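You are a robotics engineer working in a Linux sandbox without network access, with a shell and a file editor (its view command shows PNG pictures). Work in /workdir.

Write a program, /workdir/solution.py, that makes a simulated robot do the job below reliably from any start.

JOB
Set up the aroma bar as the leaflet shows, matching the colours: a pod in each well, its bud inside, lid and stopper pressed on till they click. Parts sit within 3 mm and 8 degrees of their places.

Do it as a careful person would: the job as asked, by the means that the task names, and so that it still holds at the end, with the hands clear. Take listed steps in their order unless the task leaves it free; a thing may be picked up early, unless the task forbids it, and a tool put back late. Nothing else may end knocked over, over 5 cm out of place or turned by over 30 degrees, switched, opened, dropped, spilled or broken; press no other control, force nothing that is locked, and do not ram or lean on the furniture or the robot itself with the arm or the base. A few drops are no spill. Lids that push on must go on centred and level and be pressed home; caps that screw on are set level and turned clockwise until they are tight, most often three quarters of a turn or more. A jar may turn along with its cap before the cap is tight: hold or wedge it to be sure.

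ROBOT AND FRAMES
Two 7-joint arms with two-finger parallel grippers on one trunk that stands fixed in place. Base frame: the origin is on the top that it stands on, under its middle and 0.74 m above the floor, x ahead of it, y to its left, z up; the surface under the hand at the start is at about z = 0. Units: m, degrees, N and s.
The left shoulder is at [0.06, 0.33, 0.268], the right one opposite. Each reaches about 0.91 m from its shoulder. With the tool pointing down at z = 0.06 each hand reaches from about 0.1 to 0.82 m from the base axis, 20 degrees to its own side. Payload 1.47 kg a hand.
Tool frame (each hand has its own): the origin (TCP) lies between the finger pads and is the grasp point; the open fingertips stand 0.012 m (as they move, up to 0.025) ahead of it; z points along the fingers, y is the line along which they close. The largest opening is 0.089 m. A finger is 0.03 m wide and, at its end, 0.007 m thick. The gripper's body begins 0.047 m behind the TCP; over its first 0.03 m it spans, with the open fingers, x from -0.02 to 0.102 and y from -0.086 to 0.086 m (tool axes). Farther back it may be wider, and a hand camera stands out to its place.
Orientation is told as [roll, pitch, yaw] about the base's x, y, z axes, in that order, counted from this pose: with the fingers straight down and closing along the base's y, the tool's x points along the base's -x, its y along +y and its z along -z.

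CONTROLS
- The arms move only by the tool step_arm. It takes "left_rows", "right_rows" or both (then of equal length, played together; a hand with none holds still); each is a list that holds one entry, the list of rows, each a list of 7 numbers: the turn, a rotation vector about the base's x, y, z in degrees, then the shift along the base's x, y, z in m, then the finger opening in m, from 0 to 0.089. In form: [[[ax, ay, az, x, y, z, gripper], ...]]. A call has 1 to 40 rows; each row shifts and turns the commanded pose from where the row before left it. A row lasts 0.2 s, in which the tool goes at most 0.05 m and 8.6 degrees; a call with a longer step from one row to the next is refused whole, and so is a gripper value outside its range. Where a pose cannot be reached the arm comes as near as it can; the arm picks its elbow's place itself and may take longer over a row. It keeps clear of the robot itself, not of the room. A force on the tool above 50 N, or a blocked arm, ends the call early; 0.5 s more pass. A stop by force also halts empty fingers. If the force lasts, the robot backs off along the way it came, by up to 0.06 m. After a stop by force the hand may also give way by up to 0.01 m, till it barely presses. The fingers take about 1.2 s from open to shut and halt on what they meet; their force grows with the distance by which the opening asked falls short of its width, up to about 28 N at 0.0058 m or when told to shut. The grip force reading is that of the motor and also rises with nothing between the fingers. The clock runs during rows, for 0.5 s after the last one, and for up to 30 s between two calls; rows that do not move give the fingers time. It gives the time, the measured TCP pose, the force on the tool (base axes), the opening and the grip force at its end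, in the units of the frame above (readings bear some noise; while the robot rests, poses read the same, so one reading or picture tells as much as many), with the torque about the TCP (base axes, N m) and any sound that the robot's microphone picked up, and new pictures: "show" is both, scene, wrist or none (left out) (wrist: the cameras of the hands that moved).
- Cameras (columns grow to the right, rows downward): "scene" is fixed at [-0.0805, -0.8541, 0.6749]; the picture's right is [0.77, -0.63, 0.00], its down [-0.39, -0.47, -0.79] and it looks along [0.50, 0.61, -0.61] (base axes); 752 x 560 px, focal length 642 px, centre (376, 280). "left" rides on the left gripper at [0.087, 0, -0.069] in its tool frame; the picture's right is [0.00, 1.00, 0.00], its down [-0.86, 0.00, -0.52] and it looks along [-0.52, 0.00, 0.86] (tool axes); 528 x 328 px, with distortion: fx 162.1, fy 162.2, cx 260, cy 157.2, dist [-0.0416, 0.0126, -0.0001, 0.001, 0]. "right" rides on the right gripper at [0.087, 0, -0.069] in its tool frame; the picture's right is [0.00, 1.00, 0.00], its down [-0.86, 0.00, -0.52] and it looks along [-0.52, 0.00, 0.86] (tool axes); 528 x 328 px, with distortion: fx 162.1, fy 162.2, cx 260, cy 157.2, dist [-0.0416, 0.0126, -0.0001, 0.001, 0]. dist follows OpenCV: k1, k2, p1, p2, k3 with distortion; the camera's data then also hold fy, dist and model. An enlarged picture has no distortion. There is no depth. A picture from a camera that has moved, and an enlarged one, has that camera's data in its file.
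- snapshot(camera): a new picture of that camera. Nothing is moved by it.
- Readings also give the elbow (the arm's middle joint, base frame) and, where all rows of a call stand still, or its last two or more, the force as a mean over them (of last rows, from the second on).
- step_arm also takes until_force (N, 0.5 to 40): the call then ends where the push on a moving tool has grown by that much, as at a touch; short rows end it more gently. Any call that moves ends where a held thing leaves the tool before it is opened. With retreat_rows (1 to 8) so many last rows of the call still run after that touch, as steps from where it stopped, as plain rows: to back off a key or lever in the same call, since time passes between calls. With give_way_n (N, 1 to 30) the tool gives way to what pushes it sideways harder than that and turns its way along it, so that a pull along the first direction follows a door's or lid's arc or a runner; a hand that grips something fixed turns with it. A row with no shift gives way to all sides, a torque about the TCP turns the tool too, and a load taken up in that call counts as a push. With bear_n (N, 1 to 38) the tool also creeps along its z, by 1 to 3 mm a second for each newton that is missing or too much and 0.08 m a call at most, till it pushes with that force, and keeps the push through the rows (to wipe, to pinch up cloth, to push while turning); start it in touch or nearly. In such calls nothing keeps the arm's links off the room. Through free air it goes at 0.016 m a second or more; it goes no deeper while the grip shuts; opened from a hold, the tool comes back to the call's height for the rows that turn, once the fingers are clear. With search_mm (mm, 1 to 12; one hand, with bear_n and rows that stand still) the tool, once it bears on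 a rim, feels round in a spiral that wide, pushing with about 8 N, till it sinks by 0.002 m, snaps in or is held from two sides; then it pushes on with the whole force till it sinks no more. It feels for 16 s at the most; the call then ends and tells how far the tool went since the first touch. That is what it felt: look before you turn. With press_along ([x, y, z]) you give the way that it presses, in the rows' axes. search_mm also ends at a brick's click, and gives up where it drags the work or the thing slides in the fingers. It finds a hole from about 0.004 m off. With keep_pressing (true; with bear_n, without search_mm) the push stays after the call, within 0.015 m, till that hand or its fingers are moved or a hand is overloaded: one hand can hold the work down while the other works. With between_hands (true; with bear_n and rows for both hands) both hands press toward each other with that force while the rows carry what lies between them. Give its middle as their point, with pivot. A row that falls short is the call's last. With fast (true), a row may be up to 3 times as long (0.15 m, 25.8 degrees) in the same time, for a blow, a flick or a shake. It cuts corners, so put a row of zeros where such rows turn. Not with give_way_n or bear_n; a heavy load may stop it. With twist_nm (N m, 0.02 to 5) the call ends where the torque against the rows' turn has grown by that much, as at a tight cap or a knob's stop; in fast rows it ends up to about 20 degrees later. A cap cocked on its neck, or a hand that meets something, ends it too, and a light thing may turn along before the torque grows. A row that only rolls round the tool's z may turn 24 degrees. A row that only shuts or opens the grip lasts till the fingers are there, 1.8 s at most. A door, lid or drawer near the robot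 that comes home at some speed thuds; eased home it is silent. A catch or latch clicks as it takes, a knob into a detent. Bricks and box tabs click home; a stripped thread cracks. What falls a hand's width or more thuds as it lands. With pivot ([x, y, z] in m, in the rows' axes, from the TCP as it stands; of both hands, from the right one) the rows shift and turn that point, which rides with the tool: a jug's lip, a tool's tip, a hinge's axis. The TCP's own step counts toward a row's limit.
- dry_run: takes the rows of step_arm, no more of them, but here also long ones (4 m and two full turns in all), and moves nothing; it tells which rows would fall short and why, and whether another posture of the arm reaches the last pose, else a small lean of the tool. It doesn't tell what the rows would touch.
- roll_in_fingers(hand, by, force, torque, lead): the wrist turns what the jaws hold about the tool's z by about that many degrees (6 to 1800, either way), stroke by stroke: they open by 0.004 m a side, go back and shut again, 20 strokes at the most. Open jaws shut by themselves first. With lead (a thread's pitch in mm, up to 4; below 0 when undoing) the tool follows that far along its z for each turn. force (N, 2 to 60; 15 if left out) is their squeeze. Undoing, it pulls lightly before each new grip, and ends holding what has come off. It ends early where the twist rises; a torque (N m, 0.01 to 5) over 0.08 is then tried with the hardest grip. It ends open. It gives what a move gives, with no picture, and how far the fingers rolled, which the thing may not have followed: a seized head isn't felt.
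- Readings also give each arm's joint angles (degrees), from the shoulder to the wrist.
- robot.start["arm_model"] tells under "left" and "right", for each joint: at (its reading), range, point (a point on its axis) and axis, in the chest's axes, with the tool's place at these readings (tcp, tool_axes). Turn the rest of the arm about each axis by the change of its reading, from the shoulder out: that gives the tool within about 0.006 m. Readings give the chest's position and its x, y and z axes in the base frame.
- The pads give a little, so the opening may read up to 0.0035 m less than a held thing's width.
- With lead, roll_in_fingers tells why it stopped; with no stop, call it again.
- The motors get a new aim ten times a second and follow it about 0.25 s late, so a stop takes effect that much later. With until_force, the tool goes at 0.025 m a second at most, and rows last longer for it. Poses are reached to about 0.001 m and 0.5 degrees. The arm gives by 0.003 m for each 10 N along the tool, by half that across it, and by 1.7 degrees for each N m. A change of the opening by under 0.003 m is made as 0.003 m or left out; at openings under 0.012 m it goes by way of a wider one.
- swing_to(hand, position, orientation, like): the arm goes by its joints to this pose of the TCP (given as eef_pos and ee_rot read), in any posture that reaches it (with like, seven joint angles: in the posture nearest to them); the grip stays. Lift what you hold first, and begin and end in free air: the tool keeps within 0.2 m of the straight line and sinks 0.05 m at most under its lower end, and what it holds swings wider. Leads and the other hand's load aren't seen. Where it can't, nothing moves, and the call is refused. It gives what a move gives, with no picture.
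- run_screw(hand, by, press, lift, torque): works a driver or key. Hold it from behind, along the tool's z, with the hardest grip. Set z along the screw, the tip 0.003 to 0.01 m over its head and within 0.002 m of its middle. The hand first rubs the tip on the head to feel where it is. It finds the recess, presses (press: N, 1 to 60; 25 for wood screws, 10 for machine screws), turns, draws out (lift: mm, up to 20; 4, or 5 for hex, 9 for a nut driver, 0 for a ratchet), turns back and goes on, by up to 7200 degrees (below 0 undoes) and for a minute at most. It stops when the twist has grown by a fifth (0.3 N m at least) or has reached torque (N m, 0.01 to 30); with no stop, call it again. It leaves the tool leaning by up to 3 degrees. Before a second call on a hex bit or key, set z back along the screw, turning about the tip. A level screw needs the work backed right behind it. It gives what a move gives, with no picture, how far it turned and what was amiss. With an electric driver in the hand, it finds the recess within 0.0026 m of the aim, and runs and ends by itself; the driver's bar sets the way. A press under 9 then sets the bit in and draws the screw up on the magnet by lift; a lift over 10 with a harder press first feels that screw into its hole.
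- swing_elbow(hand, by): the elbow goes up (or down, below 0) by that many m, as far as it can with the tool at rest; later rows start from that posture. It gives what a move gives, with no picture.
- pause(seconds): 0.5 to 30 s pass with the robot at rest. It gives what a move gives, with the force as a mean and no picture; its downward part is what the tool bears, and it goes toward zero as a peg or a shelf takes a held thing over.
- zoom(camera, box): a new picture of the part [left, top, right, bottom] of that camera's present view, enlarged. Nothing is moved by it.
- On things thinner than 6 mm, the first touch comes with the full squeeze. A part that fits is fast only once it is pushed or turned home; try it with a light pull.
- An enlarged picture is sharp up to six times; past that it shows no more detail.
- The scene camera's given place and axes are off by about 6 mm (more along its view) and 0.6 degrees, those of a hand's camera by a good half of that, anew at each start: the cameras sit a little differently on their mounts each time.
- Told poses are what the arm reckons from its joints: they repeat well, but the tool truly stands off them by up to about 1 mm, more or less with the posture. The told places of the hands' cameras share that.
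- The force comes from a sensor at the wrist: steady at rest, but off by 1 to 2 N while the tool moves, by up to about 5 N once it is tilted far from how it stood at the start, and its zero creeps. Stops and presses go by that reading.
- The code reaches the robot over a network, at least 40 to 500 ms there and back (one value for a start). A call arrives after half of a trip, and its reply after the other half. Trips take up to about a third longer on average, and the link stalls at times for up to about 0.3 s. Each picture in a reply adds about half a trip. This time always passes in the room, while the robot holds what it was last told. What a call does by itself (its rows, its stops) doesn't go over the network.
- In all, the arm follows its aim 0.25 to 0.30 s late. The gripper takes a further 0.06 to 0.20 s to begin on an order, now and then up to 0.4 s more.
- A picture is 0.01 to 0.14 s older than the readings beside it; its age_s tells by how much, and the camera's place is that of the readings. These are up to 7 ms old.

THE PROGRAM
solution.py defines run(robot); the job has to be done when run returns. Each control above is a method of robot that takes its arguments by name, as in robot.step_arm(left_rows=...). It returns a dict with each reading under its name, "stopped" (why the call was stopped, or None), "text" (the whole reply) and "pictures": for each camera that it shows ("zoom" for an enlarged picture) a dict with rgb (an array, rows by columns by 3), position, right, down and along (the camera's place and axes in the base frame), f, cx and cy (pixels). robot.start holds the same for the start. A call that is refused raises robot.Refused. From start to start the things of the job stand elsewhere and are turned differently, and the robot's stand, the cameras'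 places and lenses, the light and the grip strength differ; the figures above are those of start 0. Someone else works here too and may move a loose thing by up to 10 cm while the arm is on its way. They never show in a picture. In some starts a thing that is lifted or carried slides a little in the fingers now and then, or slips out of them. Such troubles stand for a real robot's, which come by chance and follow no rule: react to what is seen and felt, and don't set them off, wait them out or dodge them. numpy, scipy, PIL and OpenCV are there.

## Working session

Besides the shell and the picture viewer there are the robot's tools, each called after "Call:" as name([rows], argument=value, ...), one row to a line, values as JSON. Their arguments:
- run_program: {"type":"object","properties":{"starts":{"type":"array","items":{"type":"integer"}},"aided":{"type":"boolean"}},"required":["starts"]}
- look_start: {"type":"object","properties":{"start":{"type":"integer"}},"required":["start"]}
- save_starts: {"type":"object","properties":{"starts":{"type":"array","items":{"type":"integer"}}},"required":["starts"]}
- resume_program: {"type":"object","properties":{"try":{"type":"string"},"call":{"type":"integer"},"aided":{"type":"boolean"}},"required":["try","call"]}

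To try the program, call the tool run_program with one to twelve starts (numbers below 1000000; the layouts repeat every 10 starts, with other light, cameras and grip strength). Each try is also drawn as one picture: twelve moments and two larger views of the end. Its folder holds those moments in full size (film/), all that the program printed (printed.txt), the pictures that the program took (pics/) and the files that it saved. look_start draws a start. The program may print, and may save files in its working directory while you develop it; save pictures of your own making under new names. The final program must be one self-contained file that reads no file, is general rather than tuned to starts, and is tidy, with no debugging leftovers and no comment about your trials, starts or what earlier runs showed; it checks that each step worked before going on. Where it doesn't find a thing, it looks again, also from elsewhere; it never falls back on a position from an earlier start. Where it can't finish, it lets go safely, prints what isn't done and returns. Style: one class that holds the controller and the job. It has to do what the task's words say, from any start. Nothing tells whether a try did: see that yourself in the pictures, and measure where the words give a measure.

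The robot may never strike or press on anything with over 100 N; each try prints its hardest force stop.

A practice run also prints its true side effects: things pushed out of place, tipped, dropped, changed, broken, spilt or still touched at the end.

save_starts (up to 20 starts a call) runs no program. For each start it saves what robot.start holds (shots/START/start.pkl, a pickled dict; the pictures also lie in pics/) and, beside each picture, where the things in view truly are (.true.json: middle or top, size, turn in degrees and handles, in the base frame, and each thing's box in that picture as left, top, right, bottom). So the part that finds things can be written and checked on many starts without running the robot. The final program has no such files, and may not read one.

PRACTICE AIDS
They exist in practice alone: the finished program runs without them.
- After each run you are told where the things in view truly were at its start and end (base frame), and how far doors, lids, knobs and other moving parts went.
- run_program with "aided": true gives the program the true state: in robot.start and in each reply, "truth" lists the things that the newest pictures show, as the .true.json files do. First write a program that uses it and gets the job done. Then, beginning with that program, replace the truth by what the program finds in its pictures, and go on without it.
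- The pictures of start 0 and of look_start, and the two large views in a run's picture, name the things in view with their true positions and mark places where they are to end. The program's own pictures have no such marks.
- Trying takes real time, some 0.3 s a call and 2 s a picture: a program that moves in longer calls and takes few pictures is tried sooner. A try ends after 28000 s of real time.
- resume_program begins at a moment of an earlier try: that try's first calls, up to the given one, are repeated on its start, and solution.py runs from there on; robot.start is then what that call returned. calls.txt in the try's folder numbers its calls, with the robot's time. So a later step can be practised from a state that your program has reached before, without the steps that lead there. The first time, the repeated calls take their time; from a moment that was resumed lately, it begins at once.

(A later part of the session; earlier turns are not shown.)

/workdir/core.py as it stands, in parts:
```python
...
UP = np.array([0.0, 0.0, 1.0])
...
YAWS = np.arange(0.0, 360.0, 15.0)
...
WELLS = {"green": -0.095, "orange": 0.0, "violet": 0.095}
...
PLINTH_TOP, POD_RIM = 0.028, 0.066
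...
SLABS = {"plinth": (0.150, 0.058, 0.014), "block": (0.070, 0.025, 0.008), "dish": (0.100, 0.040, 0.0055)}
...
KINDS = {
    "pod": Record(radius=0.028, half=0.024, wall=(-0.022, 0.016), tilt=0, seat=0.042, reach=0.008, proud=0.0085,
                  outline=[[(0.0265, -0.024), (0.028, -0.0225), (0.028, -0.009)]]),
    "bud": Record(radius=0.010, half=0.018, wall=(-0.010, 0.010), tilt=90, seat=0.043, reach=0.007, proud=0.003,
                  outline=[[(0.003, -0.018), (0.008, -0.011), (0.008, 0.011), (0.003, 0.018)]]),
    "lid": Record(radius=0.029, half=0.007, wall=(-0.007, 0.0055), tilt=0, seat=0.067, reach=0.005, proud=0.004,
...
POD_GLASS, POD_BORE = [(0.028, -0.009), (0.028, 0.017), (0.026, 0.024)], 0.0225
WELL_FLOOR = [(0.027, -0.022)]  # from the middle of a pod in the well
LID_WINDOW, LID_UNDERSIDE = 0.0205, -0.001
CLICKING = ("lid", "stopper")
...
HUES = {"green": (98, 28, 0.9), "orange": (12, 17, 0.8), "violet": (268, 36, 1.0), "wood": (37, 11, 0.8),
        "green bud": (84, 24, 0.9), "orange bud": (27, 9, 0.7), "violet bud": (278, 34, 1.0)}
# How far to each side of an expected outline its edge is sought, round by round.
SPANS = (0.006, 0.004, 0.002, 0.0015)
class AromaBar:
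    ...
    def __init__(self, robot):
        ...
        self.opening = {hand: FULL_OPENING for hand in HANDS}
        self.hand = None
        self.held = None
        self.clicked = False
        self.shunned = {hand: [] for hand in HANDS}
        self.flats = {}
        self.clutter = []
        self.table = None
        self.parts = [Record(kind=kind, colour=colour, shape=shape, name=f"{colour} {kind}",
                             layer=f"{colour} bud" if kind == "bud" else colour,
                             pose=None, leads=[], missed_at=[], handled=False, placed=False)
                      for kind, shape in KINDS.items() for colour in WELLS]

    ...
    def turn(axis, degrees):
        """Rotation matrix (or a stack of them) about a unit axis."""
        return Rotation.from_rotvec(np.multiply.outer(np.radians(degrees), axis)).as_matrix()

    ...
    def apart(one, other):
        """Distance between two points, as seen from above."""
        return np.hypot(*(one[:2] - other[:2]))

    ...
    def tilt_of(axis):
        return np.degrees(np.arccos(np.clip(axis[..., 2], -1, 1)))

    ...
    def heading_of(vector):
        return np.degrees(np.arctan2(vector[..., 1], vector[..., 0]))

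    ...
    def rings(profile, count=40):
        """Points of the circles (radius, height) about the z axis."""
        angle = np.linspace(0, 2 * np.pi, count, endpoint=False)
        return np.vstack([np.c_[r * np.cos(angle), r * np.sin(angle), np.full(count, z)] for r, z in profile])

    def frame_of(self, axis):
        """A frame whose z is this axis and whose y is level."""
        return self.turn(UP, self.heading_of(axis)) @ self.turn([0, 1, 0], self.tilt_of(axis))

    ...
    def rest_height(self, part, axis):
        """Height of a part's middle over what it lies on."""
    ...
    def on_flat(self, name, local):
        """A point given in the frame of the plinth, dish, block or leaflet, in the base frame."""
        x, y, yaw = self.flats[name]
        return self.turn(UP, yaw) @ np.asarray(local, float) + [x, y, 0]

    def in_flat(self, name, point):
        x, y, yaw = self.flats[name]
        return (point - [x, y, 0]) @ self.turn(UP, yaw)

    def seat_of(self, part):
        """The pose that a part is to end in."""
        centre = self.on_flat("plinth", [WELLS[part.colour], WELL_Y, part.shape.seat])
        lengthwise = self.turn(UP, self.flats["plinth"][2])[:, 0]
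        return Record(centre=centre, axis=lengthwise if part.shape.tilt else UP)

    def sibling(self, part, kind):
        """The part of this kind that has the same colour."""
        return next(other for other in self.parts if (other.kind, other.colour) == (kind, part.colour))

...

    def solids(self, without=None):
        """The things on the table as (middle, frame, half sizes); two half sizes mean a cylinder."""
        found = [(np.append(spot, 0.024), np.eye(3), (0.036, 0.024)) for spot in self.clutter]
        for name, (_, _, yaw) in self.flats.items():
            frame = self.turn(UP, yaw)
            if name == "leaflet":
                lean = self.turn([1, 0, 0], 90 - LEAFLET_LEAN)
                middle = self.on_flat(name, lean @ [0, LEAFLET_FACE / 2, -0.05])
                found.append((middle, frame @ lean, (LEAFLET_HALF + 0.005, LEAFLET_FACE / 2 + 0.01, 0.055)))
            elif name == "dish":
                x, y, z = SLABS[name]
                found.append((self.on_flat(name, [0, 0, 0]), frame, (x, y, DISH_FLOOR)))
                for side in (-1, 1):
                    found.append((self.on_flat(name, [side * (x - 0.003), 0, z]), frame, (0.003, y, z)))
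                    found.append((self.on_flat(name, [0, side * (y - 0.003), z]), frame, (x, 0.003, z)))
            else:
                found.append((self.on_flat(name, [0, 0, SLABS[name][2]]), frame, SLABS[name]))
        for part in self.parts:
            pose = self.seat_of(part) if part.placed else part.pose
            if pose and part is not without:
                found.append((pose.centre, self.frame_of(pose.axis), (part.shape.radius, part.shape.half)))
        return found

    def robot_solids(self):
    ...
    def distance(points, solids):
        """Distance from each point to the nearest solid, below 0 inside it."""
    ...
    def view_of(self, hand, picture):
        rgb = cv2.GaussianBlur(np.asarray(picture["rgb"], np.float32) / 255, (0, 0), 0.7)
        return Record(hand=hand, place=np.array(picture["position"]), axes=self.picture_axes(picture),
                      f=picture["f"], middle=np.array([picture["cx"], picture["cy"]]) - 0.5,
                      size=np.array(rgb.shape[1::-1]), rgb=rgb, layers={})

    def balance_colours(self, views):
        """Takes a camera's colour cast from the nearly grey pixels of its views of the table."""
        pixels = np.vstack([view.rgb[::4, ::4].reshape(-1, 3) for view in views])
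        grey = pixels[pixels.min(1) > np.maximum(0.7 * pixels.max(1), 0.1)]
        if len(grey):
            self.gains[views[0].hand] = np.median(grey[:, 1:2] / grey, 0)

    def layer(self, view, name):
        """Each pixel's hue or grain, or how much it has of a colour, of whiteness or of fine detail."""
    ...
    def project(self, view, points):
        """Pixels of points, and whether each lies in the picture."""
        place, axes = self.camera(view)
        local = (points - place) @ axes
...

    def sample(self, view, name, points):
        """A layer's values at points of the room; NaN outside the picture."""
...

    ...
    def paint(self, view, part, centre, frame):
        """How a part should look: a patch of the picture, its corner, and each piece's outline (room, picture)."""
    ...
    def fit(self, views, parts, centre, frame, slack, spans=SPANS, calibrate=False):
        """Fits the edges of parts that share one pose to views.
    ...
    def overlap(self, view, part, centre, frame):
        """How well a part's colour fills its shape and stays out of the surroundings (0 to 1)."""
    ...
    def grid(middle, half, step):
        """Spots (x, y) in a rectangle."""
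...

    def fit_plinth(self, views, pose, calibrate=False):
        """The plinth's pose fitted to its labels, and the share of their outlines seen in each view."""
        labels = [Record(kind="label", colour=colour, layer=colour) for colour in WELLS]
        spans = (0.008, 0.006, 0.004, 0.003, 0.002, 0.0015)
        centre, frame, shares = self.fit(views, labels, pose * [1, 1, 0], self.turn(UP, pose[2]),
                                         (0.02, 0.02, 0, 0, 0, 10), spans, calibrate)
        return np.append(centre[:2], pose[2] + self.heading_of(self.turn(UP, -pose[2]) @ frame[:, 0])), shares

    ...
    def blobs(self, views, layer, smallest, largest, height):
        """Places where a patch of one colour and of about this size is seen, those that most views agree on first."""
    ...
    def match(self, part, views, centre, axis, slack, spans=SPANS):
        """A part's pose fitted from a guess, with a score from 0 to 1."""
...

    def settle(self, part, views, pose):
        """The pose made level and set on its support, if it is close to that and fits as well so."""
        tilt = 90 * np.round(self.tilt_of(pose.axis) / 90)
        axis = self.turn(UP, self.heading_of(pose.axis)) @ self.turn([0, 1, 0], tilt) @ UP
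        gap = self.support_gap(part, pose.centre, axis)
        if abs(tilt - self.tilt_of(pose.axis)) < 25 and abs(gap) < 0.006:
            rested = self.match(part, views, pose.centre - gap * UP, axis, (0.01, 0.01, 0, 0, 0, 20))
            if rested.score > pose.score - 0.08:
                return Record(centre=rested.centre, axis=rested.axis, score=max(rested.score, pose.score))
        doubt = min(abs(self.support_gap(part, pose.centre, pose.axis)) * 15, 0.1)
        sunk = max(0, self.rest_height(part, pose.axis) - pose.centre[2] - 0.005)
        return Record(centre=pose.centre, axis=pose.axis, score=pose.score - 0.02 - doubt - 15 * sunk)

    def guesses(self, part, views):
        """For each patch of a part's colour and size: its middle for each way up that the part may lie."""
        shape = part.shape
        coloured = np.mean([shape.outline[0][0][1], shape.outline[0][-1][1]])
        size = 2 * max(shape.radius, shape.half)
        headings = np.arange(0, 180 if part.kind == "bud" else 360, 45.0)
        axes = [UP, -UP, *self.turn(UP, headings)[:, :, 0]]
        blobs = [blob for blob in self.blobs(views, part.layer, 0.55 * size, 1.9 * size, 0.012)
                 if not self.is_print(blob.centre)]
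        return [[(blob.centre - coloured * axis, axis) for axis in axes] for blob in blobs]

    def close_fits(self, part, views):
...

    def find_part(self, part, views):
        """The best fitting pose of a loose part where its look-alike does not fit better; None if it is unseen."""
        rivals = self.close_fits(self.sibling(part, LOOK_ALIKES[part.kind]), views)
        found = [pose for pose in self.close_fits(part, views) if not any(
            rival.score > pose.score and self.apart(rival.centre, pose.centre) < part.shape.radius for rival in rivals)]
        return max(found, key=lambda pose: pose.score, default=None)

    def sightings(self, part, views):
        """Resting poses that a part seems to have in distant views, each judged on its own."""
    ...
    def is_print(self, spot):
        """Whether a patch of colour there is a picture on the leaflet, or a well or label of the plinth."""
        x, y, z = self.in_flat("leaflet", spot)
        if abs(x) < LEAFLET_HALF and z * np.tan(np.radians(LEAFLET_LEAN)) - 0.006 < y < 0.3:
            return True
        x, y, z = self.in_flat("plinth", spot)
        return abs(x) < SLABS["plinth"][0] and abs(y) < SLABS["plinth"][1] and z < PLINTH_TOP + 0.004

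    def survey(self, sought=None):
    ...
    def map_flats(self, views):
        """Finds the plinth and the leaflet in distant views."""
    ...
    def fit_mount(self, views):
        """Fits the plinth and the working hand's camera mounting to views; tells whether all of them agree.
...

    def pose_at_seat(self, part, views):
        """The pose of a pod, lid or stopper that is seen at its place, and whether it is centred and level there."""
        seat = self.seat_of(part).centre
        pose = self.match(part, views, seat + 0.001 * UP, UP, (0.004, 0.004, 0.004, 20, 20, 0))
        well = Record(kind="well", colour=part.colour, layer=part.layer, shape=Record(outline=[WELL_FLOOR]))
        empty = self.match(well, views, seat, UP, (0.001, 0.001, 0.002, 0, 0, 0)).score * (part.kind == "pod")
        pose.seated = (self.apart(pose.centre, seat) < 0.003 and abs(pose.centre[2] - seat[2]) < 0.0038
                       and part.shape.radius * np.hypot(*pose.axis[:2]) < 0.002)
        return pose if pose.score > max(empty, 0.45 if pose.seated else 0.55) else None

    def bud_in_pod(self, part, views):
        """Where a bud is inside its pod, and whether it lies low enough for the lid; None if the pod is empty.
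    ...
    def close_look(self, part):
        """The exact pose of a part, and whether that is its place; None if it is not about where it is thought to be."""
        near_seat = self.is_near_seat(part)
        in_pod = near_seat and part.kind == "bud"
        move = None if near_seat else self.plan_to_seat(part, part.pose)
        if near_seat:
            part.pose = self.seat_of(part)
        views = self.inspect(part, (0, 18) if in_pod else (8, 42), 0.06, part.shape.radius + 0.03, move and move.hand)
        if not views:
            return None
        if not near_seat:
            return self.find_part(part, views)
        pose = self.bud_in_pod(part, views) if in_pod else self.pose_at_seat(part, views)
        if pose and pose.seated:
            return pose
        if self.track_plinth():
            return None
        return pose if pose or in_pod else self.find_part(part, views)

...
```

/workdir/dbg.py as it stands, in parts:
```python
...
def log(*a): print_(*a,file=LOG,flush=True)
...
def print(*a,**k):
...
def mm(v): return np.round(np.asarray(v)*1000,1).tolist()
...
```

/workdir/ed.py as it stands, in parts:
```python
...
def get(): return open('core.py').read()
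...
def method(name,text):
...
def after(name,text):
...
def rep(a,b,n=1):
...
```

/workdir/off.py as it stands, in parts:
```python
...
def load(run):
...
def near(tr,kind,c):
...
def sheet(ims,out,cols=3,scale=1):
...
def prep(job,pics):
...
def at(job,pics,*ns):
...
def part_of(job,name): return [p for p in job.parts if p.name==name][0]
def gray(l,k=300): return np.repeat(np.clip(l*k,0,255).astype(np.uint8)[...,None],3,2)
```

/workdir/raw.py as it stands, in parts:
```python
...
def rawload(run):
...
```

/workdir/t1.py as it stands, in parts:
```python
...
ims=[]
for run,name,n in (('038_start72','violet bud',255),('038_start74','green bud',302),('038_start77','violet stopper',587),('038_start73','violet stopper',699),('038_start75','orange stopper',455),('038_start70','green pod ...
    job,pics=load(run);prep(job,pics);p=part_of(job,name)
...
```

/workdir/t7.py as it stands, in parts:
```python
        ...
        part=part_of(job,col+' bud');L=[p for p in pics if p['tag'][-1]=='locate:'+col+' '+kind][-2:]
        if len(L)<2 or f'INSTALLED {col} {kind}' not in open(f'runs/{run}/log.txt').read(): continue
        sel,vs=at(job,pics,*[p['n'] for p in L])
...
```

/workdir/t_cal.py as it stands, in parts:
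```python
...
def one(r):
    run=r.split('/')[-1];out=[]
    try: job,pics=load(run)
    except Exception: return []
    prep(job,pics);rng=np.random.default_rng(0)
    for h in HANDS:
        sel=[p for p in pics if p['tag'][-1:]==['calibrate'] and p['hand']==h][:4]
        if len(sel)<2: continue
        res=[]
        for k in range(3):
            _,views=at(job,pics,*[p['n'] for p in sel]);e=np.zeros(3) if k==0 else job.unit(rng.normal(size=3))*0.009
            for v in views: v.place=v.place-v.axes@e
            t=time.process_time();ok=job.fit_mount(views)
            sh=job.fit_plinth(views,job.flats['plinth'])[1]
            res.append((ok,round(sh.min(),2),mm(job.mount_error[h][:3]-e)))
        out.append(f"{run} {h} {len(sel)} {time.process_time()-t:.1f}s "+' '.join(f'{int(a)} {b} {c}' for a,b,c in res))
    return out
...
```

```bash
cd /workdir && export OMP_NUM_THREADS=1 OPENBLAS_NUM_THREADS=1 && cat > t_pod.py <<'E'
from raw import *
import glob
from multiprocessing import Pool
def hyp(job,part,views):
    seat=job.seat_of(part).centre
    well = Record(kind="well", colour=part.colour, layer=part.layer, shape=Record(outline=[WELL_FLOOR]))
    sunk = Record(kind="pod", colour=part.colour, layer=part.layer, shape=Record(half=0.024,outline=[[(0.0285,-0.0145),(0.028,-0.009)]]))
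    e=job.match(well, views, seat, UP, (0.001, 0.001, 0.002, 0, 0, 0)).score
    s=job.match(sunk, views, seat, UP, (0.001, 0.001, 0, 0, 0, 0),(0.003,0.002))
    s2=job.match(sunk, views, seat, UP, (0.004, 0.004, 0.004, 20, 20, 0))
    ts=[job.match(part,views,seat+0.0004*t*UP,job.turn(UP,h)@job.turn([0,1,0],t)@UP,(0.003,0.003,0,0,0,15),SPANS[1:]) for h in YAWS[::3] for t in (12,20)]
    t=max(ts,key=lambda q:q.score)
    return e,s,s2,t
def line(job,part,views,tr):
    e,s,s2,t=hyp(job,part,views);seat=job.seat_of(part).centre
    st='empty' if tr is None else 'seat' if tr['centre'][2]<0.0435 else 'tilt'
    return st,e,s.score,t.score,f"{job.apart(s.centre,seat)*1000:.1f} free {mm(s2.centre-seat)} {job.tilt_of(s2.axis):.0f} t {job.tilt_of(t.axis):.0f} {job.heading_of(t.axis):.0f}"+(f" err {mm(t.centre-tr['centre'])} {tr['tilt']} true {mm(tr['centre']-seat)}" if tr else '')
def one(r):
    run=r.split('/')[-1];out=[]
    try: job,pics=load(run);prep(job,pics)
    except Exception: return []
    for l in open(r+'/log.txt'):
        m=re.match(r'\[(\d+) \d+s\]\s+seated (\w+ pod)',l)
        if not m: continue
        n=int(m[1]);ns=[p['n'] for p in pics if p['n']<=n][-2:];sel,views=at(job,pics,*ns);part=part_of(job,m[2]);seat=job.seat_of(part).centre
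        if not sel[-1]['truth']: continue
        tr=near(sel[0]['truth']+sel[1]['truth'],'pod',seat)
        if tr and job.apart(np.array(tr['centre']),seat)>0.04: tr=None
        out.append((f'{run} {n} {m[2]}',)+line(job,part,views,tr))
    return out
with Pool(2) as P: res=sum(P.map(one,sorted(glob.glob('runs/02[5-9]_*')+glob.glob('runs/03[0-8]_*')+glob.glob('runs/040_*'))),[])
job,pics=rawload('039_start104')
V=lambda k,h='right': job.view_of(h,pics[k]['pic'])
vl=[V(k,'left') for k in range(7)];vr=[V(k,'right') for k in range(7,14)]
job.balance_colours(vl[:3]);job.balance_colours(vr[:3]);job.map_flats(vl+vr);job.hand='right';job.fit_mount([V(k) for k in range(14,18)])
for k,z in ((37,0.042),(41,0.047),(46,0.047),(49,0.047)): res.append((f'104 {k}',)+line(job,part_of(job,'violet pod'),[V(k),V(k+1)],dict(centre=np.array([0.385,-0.26,z]),tilt=0)))
pickle.dump(res,open('v/pod.pkl','wb'))
S=[r for r in res if r[1]=='seat'];a=np.array([r[2:5] for r in S]);print(len(S),'seat: empty,seat,tilt min',a.min(0).round(2),'med',np.median(a,0).round(2),'max',a.max(0).round(2))
S.sort(key=lambda r:r[3]-max(r[2],r[4]))
for r in S[:8]+[r for r in res if r[1]!='seat' or r[0].startswith('104')]: print(r[0],r[1],np.round(r[2:5],2),r[5])
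E
python3 t_pod.py
```

```text
92 seat: empty,seat,tilt min [0.35 0.56 0.37] med [0.45 0.68 0.49] max [0.57 0.74 0.56]
038_start77 107 orange pod seat [0.57 0.61 0.48] 0.6 free [0.7, 0.2, 0.6] 0 t 12 -130 err [-2.3, -2.0, 4.8] 0 true [1.2, -0.0, 0.0]
027_start53 77 green pod seat [0.47 0.56 0.45] 0.4 free [0.3, 0.5, 1.3] 0 t 12 -88 err [0.1, -2.8, 4.8] 0 true [1.4, -0.0, 0.0]
038_start78 149 violet pod seat [0.54 0.63 0.47] 1.0 free [-0.5, -1.5, 0.1] 2 t 12 4 err [-0.9, 0.5, 4.8] 0 true [-0.2, -0.9, 0.0]
038_start71 178 violet pod seat [0.51 0.61 0.4 ] 0.3 free [-0.3, 0.2, 0.0] 0 t 12 -132 err [-1.8, -1.8, 4.8] 0 true [0.3, 0.0, 0.0]
035_start68 151 green pod seat [0.53 0.63 0.49] 2.8 free [-2.4, -1.5, 0.6] 1 t 12 43 err [1.7, 1.8, 4.8] 0 true [-2.3, -1.7, 0.0]
040_start104 76 green pod seat [0.44 0.63 0.51] 1.0 free [1.0, 0.0, 0.2] 1 t 12 -174 err [-1.8, 0.2, 4.8] 0 true [0.8, 0.3, -0.0]
035_start68 231 orange pod seat [0.47 0.68 0.56] 1.0 free [0.0, 0.9, 0.3] 1 t 12 93 err [-0.9, -1.6, 4.8] 0 true [0.5, 1.3, 0.0]
027_start59 106 green pod seat [0.5  0.66 0.53] 1.5 free [0.9, 0.9, 0.2] 1 t 12 -46 err [-1.6, 1.3, 4.8] 0 true [2.0, 0.3, 0.0]
038_start70 67 green pod tilt [0.45 0.35 0.54] 0.7 free [0.5, 1.4, -4.3] 5 t 12 -84 err [-0.6, -1.8, -1.2] 16 true [0.3, 2.3, 6.0]
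038_start70 83 green pod tilt [0.46 0.36 0.58] 0.1 free [0.1, 0.7, 2.2] 5 t 12 -69 err [-1.0, -2.0, -1.2] 16 true [0.3, 2.3, 6.0]
038_start70 125 green pod tilt [0.47 0.42 0.65] 0.7 free [1.4, 1.1, -0.8] 2 t 12 -88 err [-0.0, -0.6, -1.2] 14 true [2.6, -0.6, 6.0]
038_start70 168 green pod tilt [0.44 0.39 0.64] 0.3 free [-0.5, 1.3, 1.6] 3 t 12 -75 err [-0.8, -0.7, -1.2] 14 true [-0.1, 0.8, 6.0]
038_start70 183 green pod tilt [0.44 0.35 0.63] 0.2 free [-1.1, 2.1, 1.6] 2 t 12 -89 err [-0.5, -0.8, -1.2] 14 true [-0.1, 0.7, 6.0]
038_start70 225 green pod tilt [0.44 0.43 0.67] 1.4 free [0.9, 0.7, -1.3] 5 t 12 -92 err [-0.6, 0.4, -1.2] 13 true [2.4, -0.6, 6.0]
038_start70 291 green pod tilt [0.43 0.39 0.69] 0.5 free [0.5, 1.7, -0.8] 4 t 12 -92 err [-0.5, 0.5, -1.2] 13 true [2.1, 0.3, 6.0]
038_start70 314 green pod tilt [0.48 0.44 0.64] 1.0 free [-0.2, 1.4, 1.8] 3 t 12 -74 err [0.5, 0.6, 0.8] 10 true [1.6, -1.0, 4.0]
038_start70 333 green pod tilt [0.48 0.43 0.63] 1.0 free [-0.5, 1.3, -0.9] 3 t 12 -79 err [0.1, -0.0, 0.8] 10 true [1.4, -1.1, 4.0]
038_start70 375 green pod tilt [0.48 0.44 0.64] 0.8 free [0.5, 1.4, -0.5] 3 t 12 -83 err [-0.3, 0.2, 0.8] 10 true [2.4, -1.1, 4.0]
038_start70 399 green pod tilt [0.5  0.41 0.6 ] 1.1 free [0.1, 1.2, 1.9] 5 t 12 -86 err [-0.6, -0.1, 0.8] 10 true [2.1, -1.2, 4.0]
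038_start70 408 green pod tilt [0.47 0.44 0.62] 0.5 free [0.3, 1.0, 2.1] 2 t 12 -75 err [0.3, 0.1, 0.8] 10 true [1.8, -1.3, 4.0]
038_start73 75 green pod tilt [0.64 0.32 0.34] 1.8 free [-0.3, 1.6, -2.6] 5 t 20 -82 err [-15.4, -23.6, -2.0] 0 true [17.4, 23.6, 10.0]
038_start73 123 orange pod tilt [0.66 0.44 0.4 ] 0.8 free [0.2, 0.1, -2.2] 6 t 12 -134 err [-4.0, -27.4, -5.2] 0 true [3.5, 27.1, 10.0]
038_start73 132 orange pod tilt [0.69 0.45 0.4 ] 0.9 free [0.1, 0.3, -3.3] 6 t 12 -53 err [-1.9, -27.0, -5.2] 0 true [3.5, 27.1, 10.0]
038_start73 190 orange pod tilt [0.67 0.43 0.39] 0.9 free [-0.0, 0.0, -2.9] 6 t 12 -52 err [-2.1, -27.1, -5.2] 0 true [3.4, 27.1, 10.0]
104 37 seat [0.47 0.65 0.45] 0.8 free [-1.4, -0.1, -4.3] 5 t 12 87 err [1.2, 3.0, 4.8] 0 true [-0.3, -0.1, 0.0]
104 41 tilt [0.46 0.42 0.57] 1.0 free [-1.2, 0.5, -5.2] 5 t 12 -168 err [-0.9, 0.2, -0.2] 0 true [-0.3, -0.1, 5.0]
104 46 tilt [0.43 0.35 0.49] 0.6 free [-0.5, -0.5, -5.7] 8 t 12 -166 err [-0.7, 0.2, -0.2] 0 true [-0.3, -0.1, 5.0]
104 49 tilt [0.41 0.35 0.5 ] 0.7 free [-0.2, -0.5, -5.3] 8 t 12 -167 err [-0.6, 0.2, -0.2] 0 true [-0.3, -0.1, 5.0]
```

```bash
cd /workdir && export OMP_NUM_THREADS=1 OPENBLAS_NUM_THREADS=1 && python3 - <<'E'
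from ed import *
rep('''WELL_FLOOR = [(0.027, -0.022)]  # from the middle of a pod in the well
''','''# From the middle of a pod in its well: the well's floor, and what shows of the pod's coloured foot.
WELL_FLOOR, SUNK_FOOT = [(0.027, -0.022)], [(0.0285, -0.0145), (0.028, -0.009)]
''')
rep('''    def frame_of(self, axis):''','''    def axis_of(self, heading, tilt):
        return self.turn(UP, heading) @ self.turn([0, 1, 0], tilt) @ UP

    def frame_of(self, axis):''')
rep('''        axis = self.turn(UP, self.heading_of(pose.axis)) @ self.turn([0, 1, 0], tilt) @ UP
''','''        axis = self.axis_of(self.heading_of(pose.axis), tilt)
''')
rep('''        lengthwise = self.turn(UP, self.flats["plinth"][2])[:, 0]
        return Record(centre=centre, axis=lengthwise if part.shape.tilt else UP)
''','''        return Record(centre=centre, axis=self.axis_of(self.flats["plinth"][2], part.shape.tilt))
''')
method('pose_at_seat','''
    def is_at_plinth(self, point, margin=0.0):
        return (np.abs(self.in_flat("plinth", point)) - SLABS["plinth"] < margin)[:2].all()

    def pod_in_well(self, part, views):
        """The pose of a pod in its well, level or caught on the edge; None if the well is empty."""
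        seat = self.seat_of(part).centre
        well, sunk = (Record(kind=kind, colour=part.colour, layer=part.layer,
                             shape=Record(half=part.shape.half, outline=[outline]))
                      for kind, outline in (("well", WELL_FLOOR), ("pod", SUNK_FOOT)))
        empty = self.match(well, views, seat, UP, (0.001, 0.001, 0.002, 0, 0, 0))
        level = self.match(sunk, views, seat, UP, (0.001, 0.001, 0, 0, 0, 0), SPANS[1:])
        caught = [self.match(part, views, seat + 0.0004 * tilt * UP, self.axis_of(heading, tilt),
                             (0.003, 0.003, 0, 0, 0, 15), SPANS[1:]) for heading, tilt in product(YAWS[::3], (12, 17))]
        pose = max([level] + caught, key=lambda pose: pose.score)
        pose.seated = pose is level
        return pose if pose.score > max(empty.score - 0.08, 0.45) else None

    def cap_on_seat(self, part, views):
        """The pose of a lid or stopper that is seen at its place, and whether it is centred and level there."""
        seat = self.seat_of(part).centre
        pose = self.match(part, views, seat + 0.001 * UP, UP, (0.004, 0.004, 0.004, 20, 20, 0))
        pose.seated = (self.apart(pose.centre, seat) < 0.003 and abs(pose.centre[2] - seat[2]) < 0.0038
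                       and part.shape.radius * np.hypot(*pose.axis[:2]) < 0.002)
        return pose if pose.score > (0.45 if pose.seated else 0.55) else None
''')
rep('''        x, y, z = self.in_flat("plinth", spot)
        return abs(x) < SLABS["plinth"][0] and abs(y) < SLABS["plinth"][1] and z < PLINTH_TOP + 0.004
''','''        return self.is_at_plinth(spot) and z < PLINTH_TOP + 0.004
''')
after('find_part','''
    def stray_colour(self, view, part):
        """Each pixel's evidence for a part: high where its colour shows that no other known thing accounts for."""
        known, covered = np.zeros((2, *view.rgb.shape[:2]), np.uint8)
        label = Record(kind="label", colour=part.colour)
        things = [(label, self.on_flat("plinth", [0, 0, 0]), self.turn(UP, self.flats["plinth"][2]))]
        things += [(other, pose.centre, self.frame_of(pose.axis)) for other, pose in self.known_poses(part)]
        for thing, centre, frame in things:
            for index, (_, pixels) in enumerate(self.paint(view, thing, centre, frame).outlines):
                polygon = np.rint(pixels).astype(np.int32)
                cv2.fillConvexPoly(covered, polygon, int(thing is not label))
                if thing.colour == part.colour:
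                    is_window = thing.kind == "lid" and index == 1
                    cv2.fillConvexPoly(known, polygon, int(not is_window))
        known = cv2.dilate(known, np.ones((5, 5), np.uint8))
        return np.where(self.layer(view, part.layer) > 0.22, 1 - 0.75 * known, 0.6 * covered - 1)

    def find_stray(self, part, views):
        """The rough pose of a part that rests near its place, where its colour runs into that of other things."""
        spots = self.grid(self.seat_of(part).centre, 0.09, 0.002)
        spots, levels = np.c_[spots, np.zeros(len(spots))], np.arange(0, 0.09, 0.002)
        solid = self.distance(spots[:, None] + np.outer(levels, UP), self.solids(part)) < 0.0005
        spots[:, 2] = (solid * levels).max(1)
        profile = np.vstack([np.linspace(*pair, 3) for piece in part.shape.outline for pair in zip(piece, piece[1:])])
        found = []
        for view in views:
            view.layers["stray"] = self.stray_colour(view, part)
        for axis in [self.axis_of(heading, 90) for heading in YAWS[::2]] + [UP, -UP]:
            centres = spots + self.rest_height(part, axis) * UP
            points = centres[:, None] + 0.88 * self.rings(profile, 7) @ self.frame_of(axis).T
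            scores = sum(np.nan_to_num(self.sample(view, "stray", points)).mean(1) for view in views) / len(views)
            found.append(Record(centre=centres[scores.argmax()], axis=axis, score=scores.max(), seated=False))
        pose = max(found, key=lambda pose: pose.score)
        return pose if pose.score > 0.45 else None
''')
rep('''        for part in self.parts:
            pose = self.seat_of(part) if part.placed else part.pose
            if pose and part is not without:
                found.append((pose.centre, self.frame_of(pose.axis), (part.shape.radius, part.shape.half)))
        return found
''','''        return found + [(pose.centre, self.frame_of(pose.axis), (part.shape.radius, part.shape.half))
                        for part, pose in self.known_poses(without)]
''')
rep('''    def solids(self, without=None):''','''    def known_poses(self, without=None):
        """Each part that has been seen, with its pose."""
        return [(part, self.seat_of(part) if part.placed else part.pose)
                for part in self.parts if part.pose and part is not without]

    def solids(self, without=None):''')
E
cat > t_st.py <<'E'
from off import *
import glob
def setup(job,pics,p):
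    k=job.parts.index(p)
    for i,q in enumerate(job.parts): q.placed=i<k;q.pose=job.seat_of(q) if q.placed else None
src=open('core.py').read()
ims=[]
def stray(job,p,views):
    import core,builtins
    keep=[]
    def mx(*a,**k):
        r=builtins.max(*a,**k);keep.append(r);return r
    core.max=mx;job.find_stray(p,views);del core.max;return keep[-1]
for run,name,n in (('038_start72','violet bud',255),('038_start74','green bud',302),('038_start77','violet stopper',587),('038_start73','violet stopper',699),('038_start75','orange stopper',455),('038_start73','green bud',308),('038_start73','orange pod',118)):
    job,pics=load(run);prep(job,pics);p=part_of(job,name)
    sel=[q for q in pics if q['n']>n and 'locate' in q['tag'][-1]][:4]
    for pair in (sel[:2],sel[2:]):
        s,views=at(job,pics,*[q['n'] for q in pair]);setup(job,pics,p);t=time.process_time();q=stray(job,p,views)
        tr=near(sum((x['truth'] for x in sel),[]),p.kind,q.centre)
        print(run,name,pair[0]['n'],f'{q.score:.2f} tilt {job.tilt_of(q.axis):.0f} hd {job.heading_of(q.axis):.0f}',tr and (mm(q.centre-tr['centre']),tr['tilt'],tr['yaw']),f'{time.process_time()-t:.1f}s')
for run in ('035_start61','035_start68'):
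    job,pics=load(run);prep(job,pics);out=[]
    for l in open(f'runs/{run}/log.txt'):
        m=re.match(r'\[(\d+) \d+s\]\s+(seated|budtop) (\w+) (\w+)',l)
        if not m or m[4]=='stopper': continue
        ns=[p['n'] for p in pics if p['n']<=int(m[1])][-2:];s,views=at(job,pics,*ns)
        p=part_of(job,m[3]+' '+{'pod':'bud','bud':'lid','lid':'stopper'}[m[4]]);setup(job,pics,p)
        out.append((p.kind,round(stray(job,p,views).score,2)))
    print(run,out)
E
python3 t_st.py | sed 's/np.float64//g'
```

```text
038_start72 violet bud 258 0.55 tilt 90 hd 90 ([17.3, 10.7, -28.0], 120, -111.0) 1.9s
038_start72 violet bud 263 0.64 tilt 0 hd 0 ([-0.8, 0.7, 8.0], 120, -111.0) 1.7s
038_start74 green bud 306 0.87 tilt 90 hd 90 ([0.4, -0.5, 0.0], 0, -89.0) 1.5s
038_start74 green bud 312 0.75 tilt 0 hd 0 ([0.4, 5.5, 8.0], 0, -89.0) 1.7s
038_start77 violet stopper 590 0.62 tilt 0 hd 0 ([0.3, -0.3, -0.5], 0, -64.0) 2.3s
038_start77 violet stopper 594 0.61 tilt 90 hd -30 ([0.3, -0.3, -1.0], 0, -64.0) 2.3s
038_start73 violet stopper 702 0.75 tilt 90 hd 90 ([-0.2, 1.5, -0.0], 90, -3.0) 2.4s
038_start73 violet stopper 707 0.71 tilt 0 hd 0 ([-0.2, -2.6, 0.5], 90, -3.0) 2.3s
038_start75 orange stopper 458 0.85 tilt 90 hd 30 ([-2.9, -0.3, -1.0], 0, 170.0) 2.3s
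038_start75 orange stopper 470 0.95 tilt 90 hd 150 ([5.1, 3.8, -1.0], 0, 170.0) 2.3s
038_start73 green bud 312 1.00 tilt 0 hd 0 ([-6.8, 1.8, 8.0], 60, 6.0) 1.7s
038_start73 green bud 316 0.58 tilt 90 hd 180 ([-0.8, -0.2, 0.0], 60, 6.0) 1.5s
038_start73 orange pod 121 0.95 tilt 90 hd 0 ([20.5, -27.1, 4.0], 0, 117.0) 1.2s
038_start73 orange pod 126 1.00 tilt 90 hd 0 ([6.5, -21.1, 4.0], 0, 117.0) 1.1s
035_start61 [('bud', (0.02)), ('bud', (0.0)), ('bud', (0.03)), ('lid', (0.13)), ('lid', (0.13)), ('lid', (0.09)), ('stopper', (0.21)), ('stopper', (0.58)), ('stopper', (0.16))]
035_start68 [('bud', (0.11)), ('bud', (0.1)), ('bud', (0.06)), ('bud', (0.0)), ('bud', (0.02)), ('lid', (0.13)), ('lid', (0.14)), ('lid', (0.13)), ('lid', (0.15)), ('lid', (0.1)), ('stopper', (0.4)), ('stopper', (0.43)), ('stopper', (0.17))]
```

```bash
cd /workdir && export OMP_NUM_THREADS=1 OPENBLAS_NUM_THREADS=1 && python3 - <<'E'
from ed import *
rep('''for axis in [self.axis_of(heading, 90) for heading in YAWS[::2]] + [UP, -UP]:
''','''for axis in self.axis_of(YAWS[:12] if part.shape.tilt else YAWS[:1], part.shape.tilt):
''')
rep("part.layer) > 0.22, 1 - 0.75","part.layer) > 0.35, 1 - 0.75")
E
sed -i "s/        print(run,name,pair/        r=job.match(p,views,q.centre,q.axis,(0.003,0.003,0,0,0,10));print('    refined %.2f'%r.score,mm(r.centre-tr['centre']),end=' ')\n&/" t_st.py; python3 t_st.py | sed 's/np.float64//g'; grep -E "find orange pod|locate orange pod" runs/038_start73/log.txt | cut -c1-150
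```

```text
    refined 0.51 [17.5, 15.0, -28.0] 038_start72 violet bud 258 0.55 tilt 90 hd 60 ([17.3, 16.7, -28.0], 120, -111.0) 1.7s
    refined 0.75 [-0.1, -0.3, -0.0] 038_start72 violet bud 263 0.45 tilt 90 hd 45 ([-2.8, -1.3, 0.0], 120, -111.0) 1.6s
    refined 0.78 [1.2, 0.8, 0.0] 038_start74 green bud 306 0.79 tilt 90 hd 75 ([2.4, -0.5, 0.0], 0, -89.0) 1.6s
    refined 0.72 [1.1, 0.1, 0.0] 038_start74 green bud 312 0.65 tilt 90 hd 75 ([2.4, -0.5, 0.0], 0, -89.0) 1.6s
    refined 0.73 [0.1, 0.1, -0.5] 038_start77 violet stopper 590 0.60 tilt 0 hd 0 ([0.3, -0.3, -0.5], 0, -64.0) 0.8s
    refined 0.75 [0.7, 0.3, -0.5] 038_start77 violet stopper 594 0.57 tilt 0 hd 0 ([0.3, -0.3, -0.5], 0, -64.0) 0.8s
    refined 0.48 [0.8, 2.0, 0.5] 038_start73 violet stopper 702 0.68 tilt 0 hd 0 ([-0.2, -0.5, 0.5], 90, -3.0) 0.8s
    refined 0.64 [-0.3, 2.3, 0.5] 038_start73 violet stopper 707 0.65 tilt 0 hd 0 ([-2.2, -2.6, 0.5], 90, -3.0) 0.8s
    refined 0.84 [-0.5, -0.0, -0.5] 038_start75 orange stopper 458 0.70 tilt 0 hd 0 ([1.1, -0.3, -0.5], 0, 170.0) 0.8s
    refined 0.55 [0.7, 0.1, -0.5] 038_start75 orange stopper 470 0.85 tilt 0 hd 0 ([1.1, 1.8, -0.5], 0, 170.0) 0.8s
    refined 0.73 [-1.5, 1.7, 0.0] 038_start73 green bud 312 0.89 tilt 90 hd 0 ([-0.8, 1.8, 0.0], 60, 6.0) 1.4s
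    refined 0.58 [-1.6, 0.5, 0.0] 038_start73 green bud 316 0.54 tilt 90 hd 0 ([-0.8, -0.2, 0.0], 60, 6.0) 1.7s
    refined 0.35 [-1.6, -25.3, -0.0] 038_start73 orange pod 121 0.64 tilt 0 hd 0 ([-1.5, -27.1, 0.0], 0, 117.0) 0.4s
    refined 0.41 [-2.5, -16.7, 0.0] 038_start73 orange pod 126 0.55 tilt 0 hd 0 ([-5.5, -15.1, 0.0], 0, 117.0) 0.4s
035_start61 [('bud', (0.0)), ('bud', (0.0)), ('bud', (0.02)), ('lid', (0.03)), ('lid', (0.07)), ('lid', (0.05)), ('stopper', (0.0)), ('stopper', (0.14)), ('stopper', (0.0))]
035_start68 [('bud', (0.0)), ('bud', (0.0)), ('bud', (0.0)), ('bud', (0.0)), ('bud', (0.01)), ('lid', (0.07)), ('lid', (0.1)), ('lid', (0.07)), ('lid', (0.15)), ('lid', (0.04)), ('stopper', (0.09)), ('stopper', (0.09)), ('stopper', (0.04))]
[104 155s] locate orange pod [90.4, 105.1, 24.0] tilt 0 hd -180 sc 0.78 | err [0.4, 0.1, 0.0] true tilt 0 yaw 149.0
[124 182s]   find orange pod 2 None
[133 190s]   find orange pod 2 None
[181 280s]   find orange pod 2 None
[191 294s]   find orange pod 2 None
[232 355s] locate orange pod [239.4, -174.5, 52.0] tilt 0 hd -69 sc 0.66 | err [-0.6, 0.5, 0.0] true tilt 0 yaw 117.0
[255 384s] locate orange pod [236.5, -201.7, 42.5] tilt 1 hd 171 sc 0.72 | err [0.5, 0.3, 0.5] true tilt 0 yaw 102.0
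```

```bash
cd /workdir && export OMP_NUM_THREADS=1 OPENBLAS_NUM_THREADS=1 && python3 - <<'E'
from ed import *
method('stray_colour','');method('find_stray','')
after('settle','''
    def stray_colour(self, view, part):
        """Each pixel's evidence for a part: high where its colour shows and no other known thing accounts for it."""
        known, covered = np.zeros((2, *view.rgb.shape[:2]), np.uint8)
        things = [(other, pose.centre, self.frame_of(pose.axis)) for other, pose in self.known_poses(part)]
        things[:0] = [(self.labels[part.colour], self.on_flat("plinth", [0, 0, 0]), self.turn(UP, self.flats["plinth"][2])),
                      (self.wells[part.colour], self.seat_of(self.sibling(part, "pod")).centre, np.eye(3))]
        for thing, centre, frame in things:
            for index, (_, pixels) in enumerate(self.paint(view, thing, centre, frame).outlines):
                polygon = np.rint(pixels).astype(np.int32)
                cv2.fillConvexPoly(covered, polygon, int(thing.kind in KINDS))
                if thing.colour == part.colour:
                    is_window = (thing.kind, index) == ("lid", 1)
                    cv2.fillConvexPoly(known, polygon, int(not is_window))
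        known = cv2.dilate(known, np.ones((3, 3), np.uint8))
        return np.where(self.layer(view, part.layer) > 0.35, 1 - 0.75 * known, 0.6 * covered - 1)

    def strays(self, part, views):
        """The spot (in a list) near its place where a dropped part seems to lie against other things of its colour."""
        seat = self.seat_of(part).centre
        views = [view for view in views if self.project(view, seat + self.rings([(0, 0), (0.06, 0)], 8))[1].any()]
        if not (part.handled and views):
            return []
        spots, levels = np.pad(self.grid(seat, 0.09, 0.003), ((0, 0), (0, 1))), np.arange(0, 0.09, 0.002)
        solid = self.distance(spots[:, None] + np.outer(levels, UP), self.solids(part)) < 0.0005
        spots[:, 2] = (solid * levels).max(1) + min(part.shape.half, 0.01)
        points = spots[:, None] + self.rings([(0.85 * part.shape.radius, z) for z in (-0.004, 0, 0.004)], 12)
        for view in views:
            view.layers["stray"] = self.stray_colour(view, part)
        scores = np.mean([np.nan_to_num(self.sample(view, "stray", points)) for view in views], (0, 2))
        return [spots[scores.argmax()]] if scores.max() > 0.3 else []
''')
rep('''        blobs = [blob for blob in self.blobs(views, part.layer, 0.55 * size, 1.9 * size, 0.012)
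                 if not self.is_print(blob.centre)]
        return [[(blob.centre - coloured * axis, axis) for axis in axes] for blob in blobs]
''','''        spots = [blob.centre for blob in self.blobs(views, part.layer, 0.55 * size, 1.9 * size, 0.012)
                 if not self.is_print(blob.centre)]
        return [[(spot - coloured * axis, axis) for axis in axes] for spot in self.strays(part, views) + spots]
''')
rep('''        self.parts = [Record(kind=kind''','''        self.labels = {colour: Record(kind="label", colour=colour, layer=colour) for colour in WELLS}
        self.wells = {colour: Record(kind="well", colour=colour, layer=colour, shape=Record(outline=[WELL_FLOOR]))
                      for colour in WELLS}
        self.parts = [Record(kind=kind''')
rep('''        labels = [Record(kind="label", colour=colour, layer=colour) for colour in WELLS]
        spans =''','''        spans =''')
rep("self.fit(views, labels, pose * [1, 1, 0]","self.fit(views, list(self.labels.values()), pose * [1, 1, 0]")
rep('''        well, sunk = (Record(kind=kind, colour=part.colour, layer=part.layer,
                             shape=Record(half=part.shape.half, outline=[outline]))
                      for kind, outline in (("well", WELL_FLOOR), ("pod", SUNK_FOOT)))
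        empty = self.match(well, views''','''        sunk = Record(**dict(vars(part), shape=Record(half=part.shape.half, outline=[SUNK_FOOT])))
        empty = self.match(self.wells[part.colour], views''')
rep('''        pose = self.bud_in_pod(part, views) if in_pod else self.pose_at_seat(part, views)
''','''        pose = {"pod": self.pod_in_well, "bud": self.bud_in_pod}.get(part.kind, self.cap_on_seat)(part, views)
''')
E
cat > t_st.py <<'E'
from off import *
def setup(job,pics,p):
    k=job.parts.index(p);p.handled=True
    for i,q in enumerate(job.parts): q.placed=i<k;q.pose=job.seat_of(q) if q.placed else None
for run,name,n in (('038_start72','violet bud',255),('038_start74','green bud',302),('038_start77','violet stopper',587),('038_start73','violet stopper',699),('038_start75','orange stopper',455),('038_start73','green bud',308),('038_start73','orange pod',118),('038_start73','green pod',62)):
    job,pics=load(run);prep(job,pics);p=part_of(job,name)
    sel=[q for q in pics if q['n']>n and 'locate' in q['tag'][-1]][:4]
    sv=[q for q in pics if q['n']>n and 'survey' in q['tag'][-1]][:14]
    for pair in (sel[:2],sel[2:],sv):
        s,views=at(job,pics,*[q['n'] for q in pair]);setup(job,pics,p);t=time.process_time()
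        T=sum((x['truth'] for x in sel),[])
        def d(q):
            if q is None: return None
            tr=near(T,p.kind,q.centre);return f'{q.score:.2f} tilt {job.tilt_of(q.axis):.0f} hd {job.heading_of(q.axis):.0f}',tr and (mm(q.centre-tr['centre']),tr['tilt'],tr['yaw'])
        print(run[-2:],name,pair[0]['n'],'f%d'%views[0].f,len(job.strays(p,views)),'find',d(job.find_part(p,views)) if views[0].f>330 else '-','| lead',[d(q) for q in job.sightings(p,views)[:1]],f'{time.process_time()-t:.1f}s')
E
python3 t_st.py
```

```text
72 violet bud 258 f373 1 find ('0.72 tilt 90 hd 77', ([-1.7, -0.4, -0.0], 120, -111.0)) | lead [('0.62 tilt 90 hd 79', ([-2.4, -1.7, -0.0], 120, -111.0))] 1.2s
72 violet bud 263 f157 1 find - | lead [('0.69 tilt 90 hd 100', ([442.5, -144.5, -28.0], 120, -111.0))] 0.7s
72 violet bud 286 f235 1 find - | lead [('0.73 tilt 90 hd 70', ([-0.4, -0.9, 0.0], 120, -111.0))] 1.3s
74 green bud 306 f481 1 find ('0.84 tilt 90 hd 88', ([1.0, 1.1, 0.0], 0, -89.0)) | lead [('0.71 tilt 90 hd 87', ([0.6, 0.8, 0.0], 0, -89.0))] 1.4s
74 green bud 312 f436 1 find ('0.72 tilt 90 hd 89', ([0.7, 1.0, 0.0], 0, -89.0)) | lead [('0.68 tilt 90 hd 86', ([1.1, 0.8, 0.0], 0, -89.0))] 1.0s
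74 green bud 337 f235 0 find - | lead [('0.72 tilt 90 hd 96', ([-0.7, -2.5, -0.0], 0, -89.0))] 1.5s
77 violet stopper 590 f580 1 find ('0.75 tilt 0 hd 101', ([0.1, 0.1, -0.5], 0, -64.0)) | lead [('0.68 tilt 0 hd 103', ([0.2, 0.1, -0.5], 0, -64.0))] 1.5s
77 violet stopper 594 f157 1 find - | lead [('0.66 tilt 0 hd -32', ([0.9, 0.2, -0.5], 0, -64.0))] 0.6s
77 violet stopper 606 f235 0 find - | lead [('0.43 tilt 0 hd 15', ([-26.1, -671.4, -67.5], 0, -65.0))] 0.9s
73 violet stopper 702 f442 1 find ('0.72 tilt 90 hd 87', ([-0.1, 0.9, -0.0], 90, -3.0)) | lead [('0.40 tilt 0 hd -166', ([0.7, 1.7, 0.5], 90, -3.0))] 1.6s
73 violet stopper 707 f157 1 find - | lead [('0.57 tilt 0 hd -94', ([-0.1, 2.3, 0.5], 90, -3.0))] 0.6s
73 violet stopper 718 f235 0 find - | lead [('0.39 tilt 0 hd 77', ([42.9, -55.5, -45.5], 90, -3.0))] 1.0s
75 orange stopper 458 f436 1 find ('0.84 tilt 0 hd -1', ([-0.5, -0.0, -0.5], 0, 170.0)) | lead [('0.75 tilt 0 hd -11', ([-0.8, 0.0, -0.5], 0, 170.0))] 1.6s
75 orange stopper 470 f157 1 find - | lead [('0.52 tilt 0 hd 129', ([0.7, 0.2, -0.5], 0, 170.0))] 0.6s
75 orange stopper 494 f235 1 find - | lead [('0.71 tilt 0 hd -139', ([0.4, -1.1, -0.5], 0, 170.0))] 1.0s
73 green bud 312 f477 1 find ('0.76 tilt 90 hd -0', ([-1.5, 1.6, 0.0], 60, 6.0)) | lead [('0.63 tilt 90 hd -1', ([-1.1, 1.6, -0.0], 60, 6.0))] 1.3s
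73 green bud 316 f439 1 find ('0.60 tilt 90 hd 1', ([-1.8, 1.2, 0.0], 60, 6.0)) | lead [('0.62 tilt 90 hd -0', ([-1.4, 1.5, 0.0], 60, 6.0))] 1.0s
73 green bud 343 f235 0 find - | lead [('0.73 tilt 90 hd 4', ([-2.0, -1.1, -0.0], 60, 6.0))] 1.3s
73 orange pod 121 f300 0 find - | lead [('0.32 tilt 90 hd 58', ([-113.2, 33.5, -24.0], 0, 117.0))] 0.4s
73 orange pod 126 f157 0 find - | lead [('0.55 tilt 0 hd -48', ([-3.2, -21.7, -0.0], 0, 117.0))] 0.5s
73 orange pod 195 f235 0 find - | lead [('0.59 tilt 0 hd -34', ([1.0, 8.6, 0.0], 0, 117.0))] 1.5s
73 green pod 65 f300 0 find - | lead [('0.42 tilt 0 hd 127', ([-0.1, 0.3, 0.0], 0, 54.0))] 0.3s
73 green pod 69 f157 0 find - | lead [('0.66 tilt 0 hd 131', ([337.9, -231.2, -28.0], 0, 54.0))] 0.5s
73 green pod 195 f235 0 find - | lead [('0.58 tilt 0 hd 99', ([337.3, -231.0, -28.0], 0, 54.0))] 1.2s
```

```bash
cd /workdir && export OMP_NUM_THREADS=1 OPENBLAS_NUM_THREADS=1 && cat > t1.py <<'E'
from off import *
job,pics=load('038_start73');prep(job,pics);ims=[]
for name,n in (('green pod',75),('orange pod',123),('orange pod',132),('orange pod',190),('green pod',67),('orange pod',232)):
    ns=[p['n'] for p in pics if p['n']<=n][-2:];sel,views=at(job,pics,*ns);p=part_of(job,name);p.handled=True
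    tr=near(sel[0]['truth'],'pod',job.seat_of(p).centre);c=np.array(tr['centre'])
    q=job.match(p,views,c+[0.003,0.002,0],UP,(0.006,0.006,0,0,0,0))
    spots=np.pad(job.grid(job.seat_of(p).centre,0.06,0.006),((0,0),(0,1)))+[0,0,0.052]
    ov=[sum(job.overlap(v,p,s,np.eye(3)) for v in views) for s in spots]
    print(name,n,round(q.score,2),mm(q.centre-c),job.find_part(p,views),'ov',mm(spots[np.argmax(ov)]-c),max(ov))
    for thr in (0.35,):
        pts=c+[0,0,-0.014]+job.rings([(0.024,z) for z in (-0.004,0,0.004)],12);print([job.sample(v,'stray',pts).mean().round(2) for v in views])
    for s,v in zip(sel,views): ims+=[s['pic']['rgb'],gray(v.layers['stray']+1,127)]
sheet(ims,'v/o.png',4,0.6)
E
python3 t1.py
```

```text
green pod 75 0.53 [0.0, 0.6, -0.0] namespace(centre=array([ 0.22904798, -0.26939746,  0.052     ]), axis=array([ 1.48980142e-08, -3.06582138e-10,  1.00000000e+00]), score=np.float64(0.5402919962700128), seated=False) ov [0.6, 0.4, 0.0] 1.1417546
[np.float64(-0.32), np.float64(-0.45)]
orange pod 123 0.53 [-0.0, 0.6, 0.0] None ov [-3.5, -27.1, 0.0] 1.1509665
[np.float64(-0.11), np.float64(0.02)]
orange pod 132 0.55 [0.2, 0.8, 0.0] None ov [-3.5, -27.1, 0.0] 1.1455026
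[np.float64(0.03), np.float64(0.02)]
orange pod 190 0.56 [-0.0, 0.4, 0.0] None ov [-3.4, -27.1, 0.0] 1.1481154
[np.float64(-0.11), np.float64(0.02)]
green pod 67 0.5 [-0.0, 0.3, 0.0] None ov [0.6, 0.4, 0.0] 1.257662
[np.float64(-0.29), np.float64(-0.75)]
orange pod 232 0.64 [-0.6, 0.5, 0.0] namespace(centre=array([ 0.2394313 , -0.17452616,  0.052     ]), axis=array([ 4.49390997e-13, -1.19667508e-12,  1.00000000e+00]), score=np.float64(0.6587416776397425), seated=False) ov [-3.5, -2.4, 0.0] 1.2301809
[np.float64(-0.43), np.float64(-0.36)]
```

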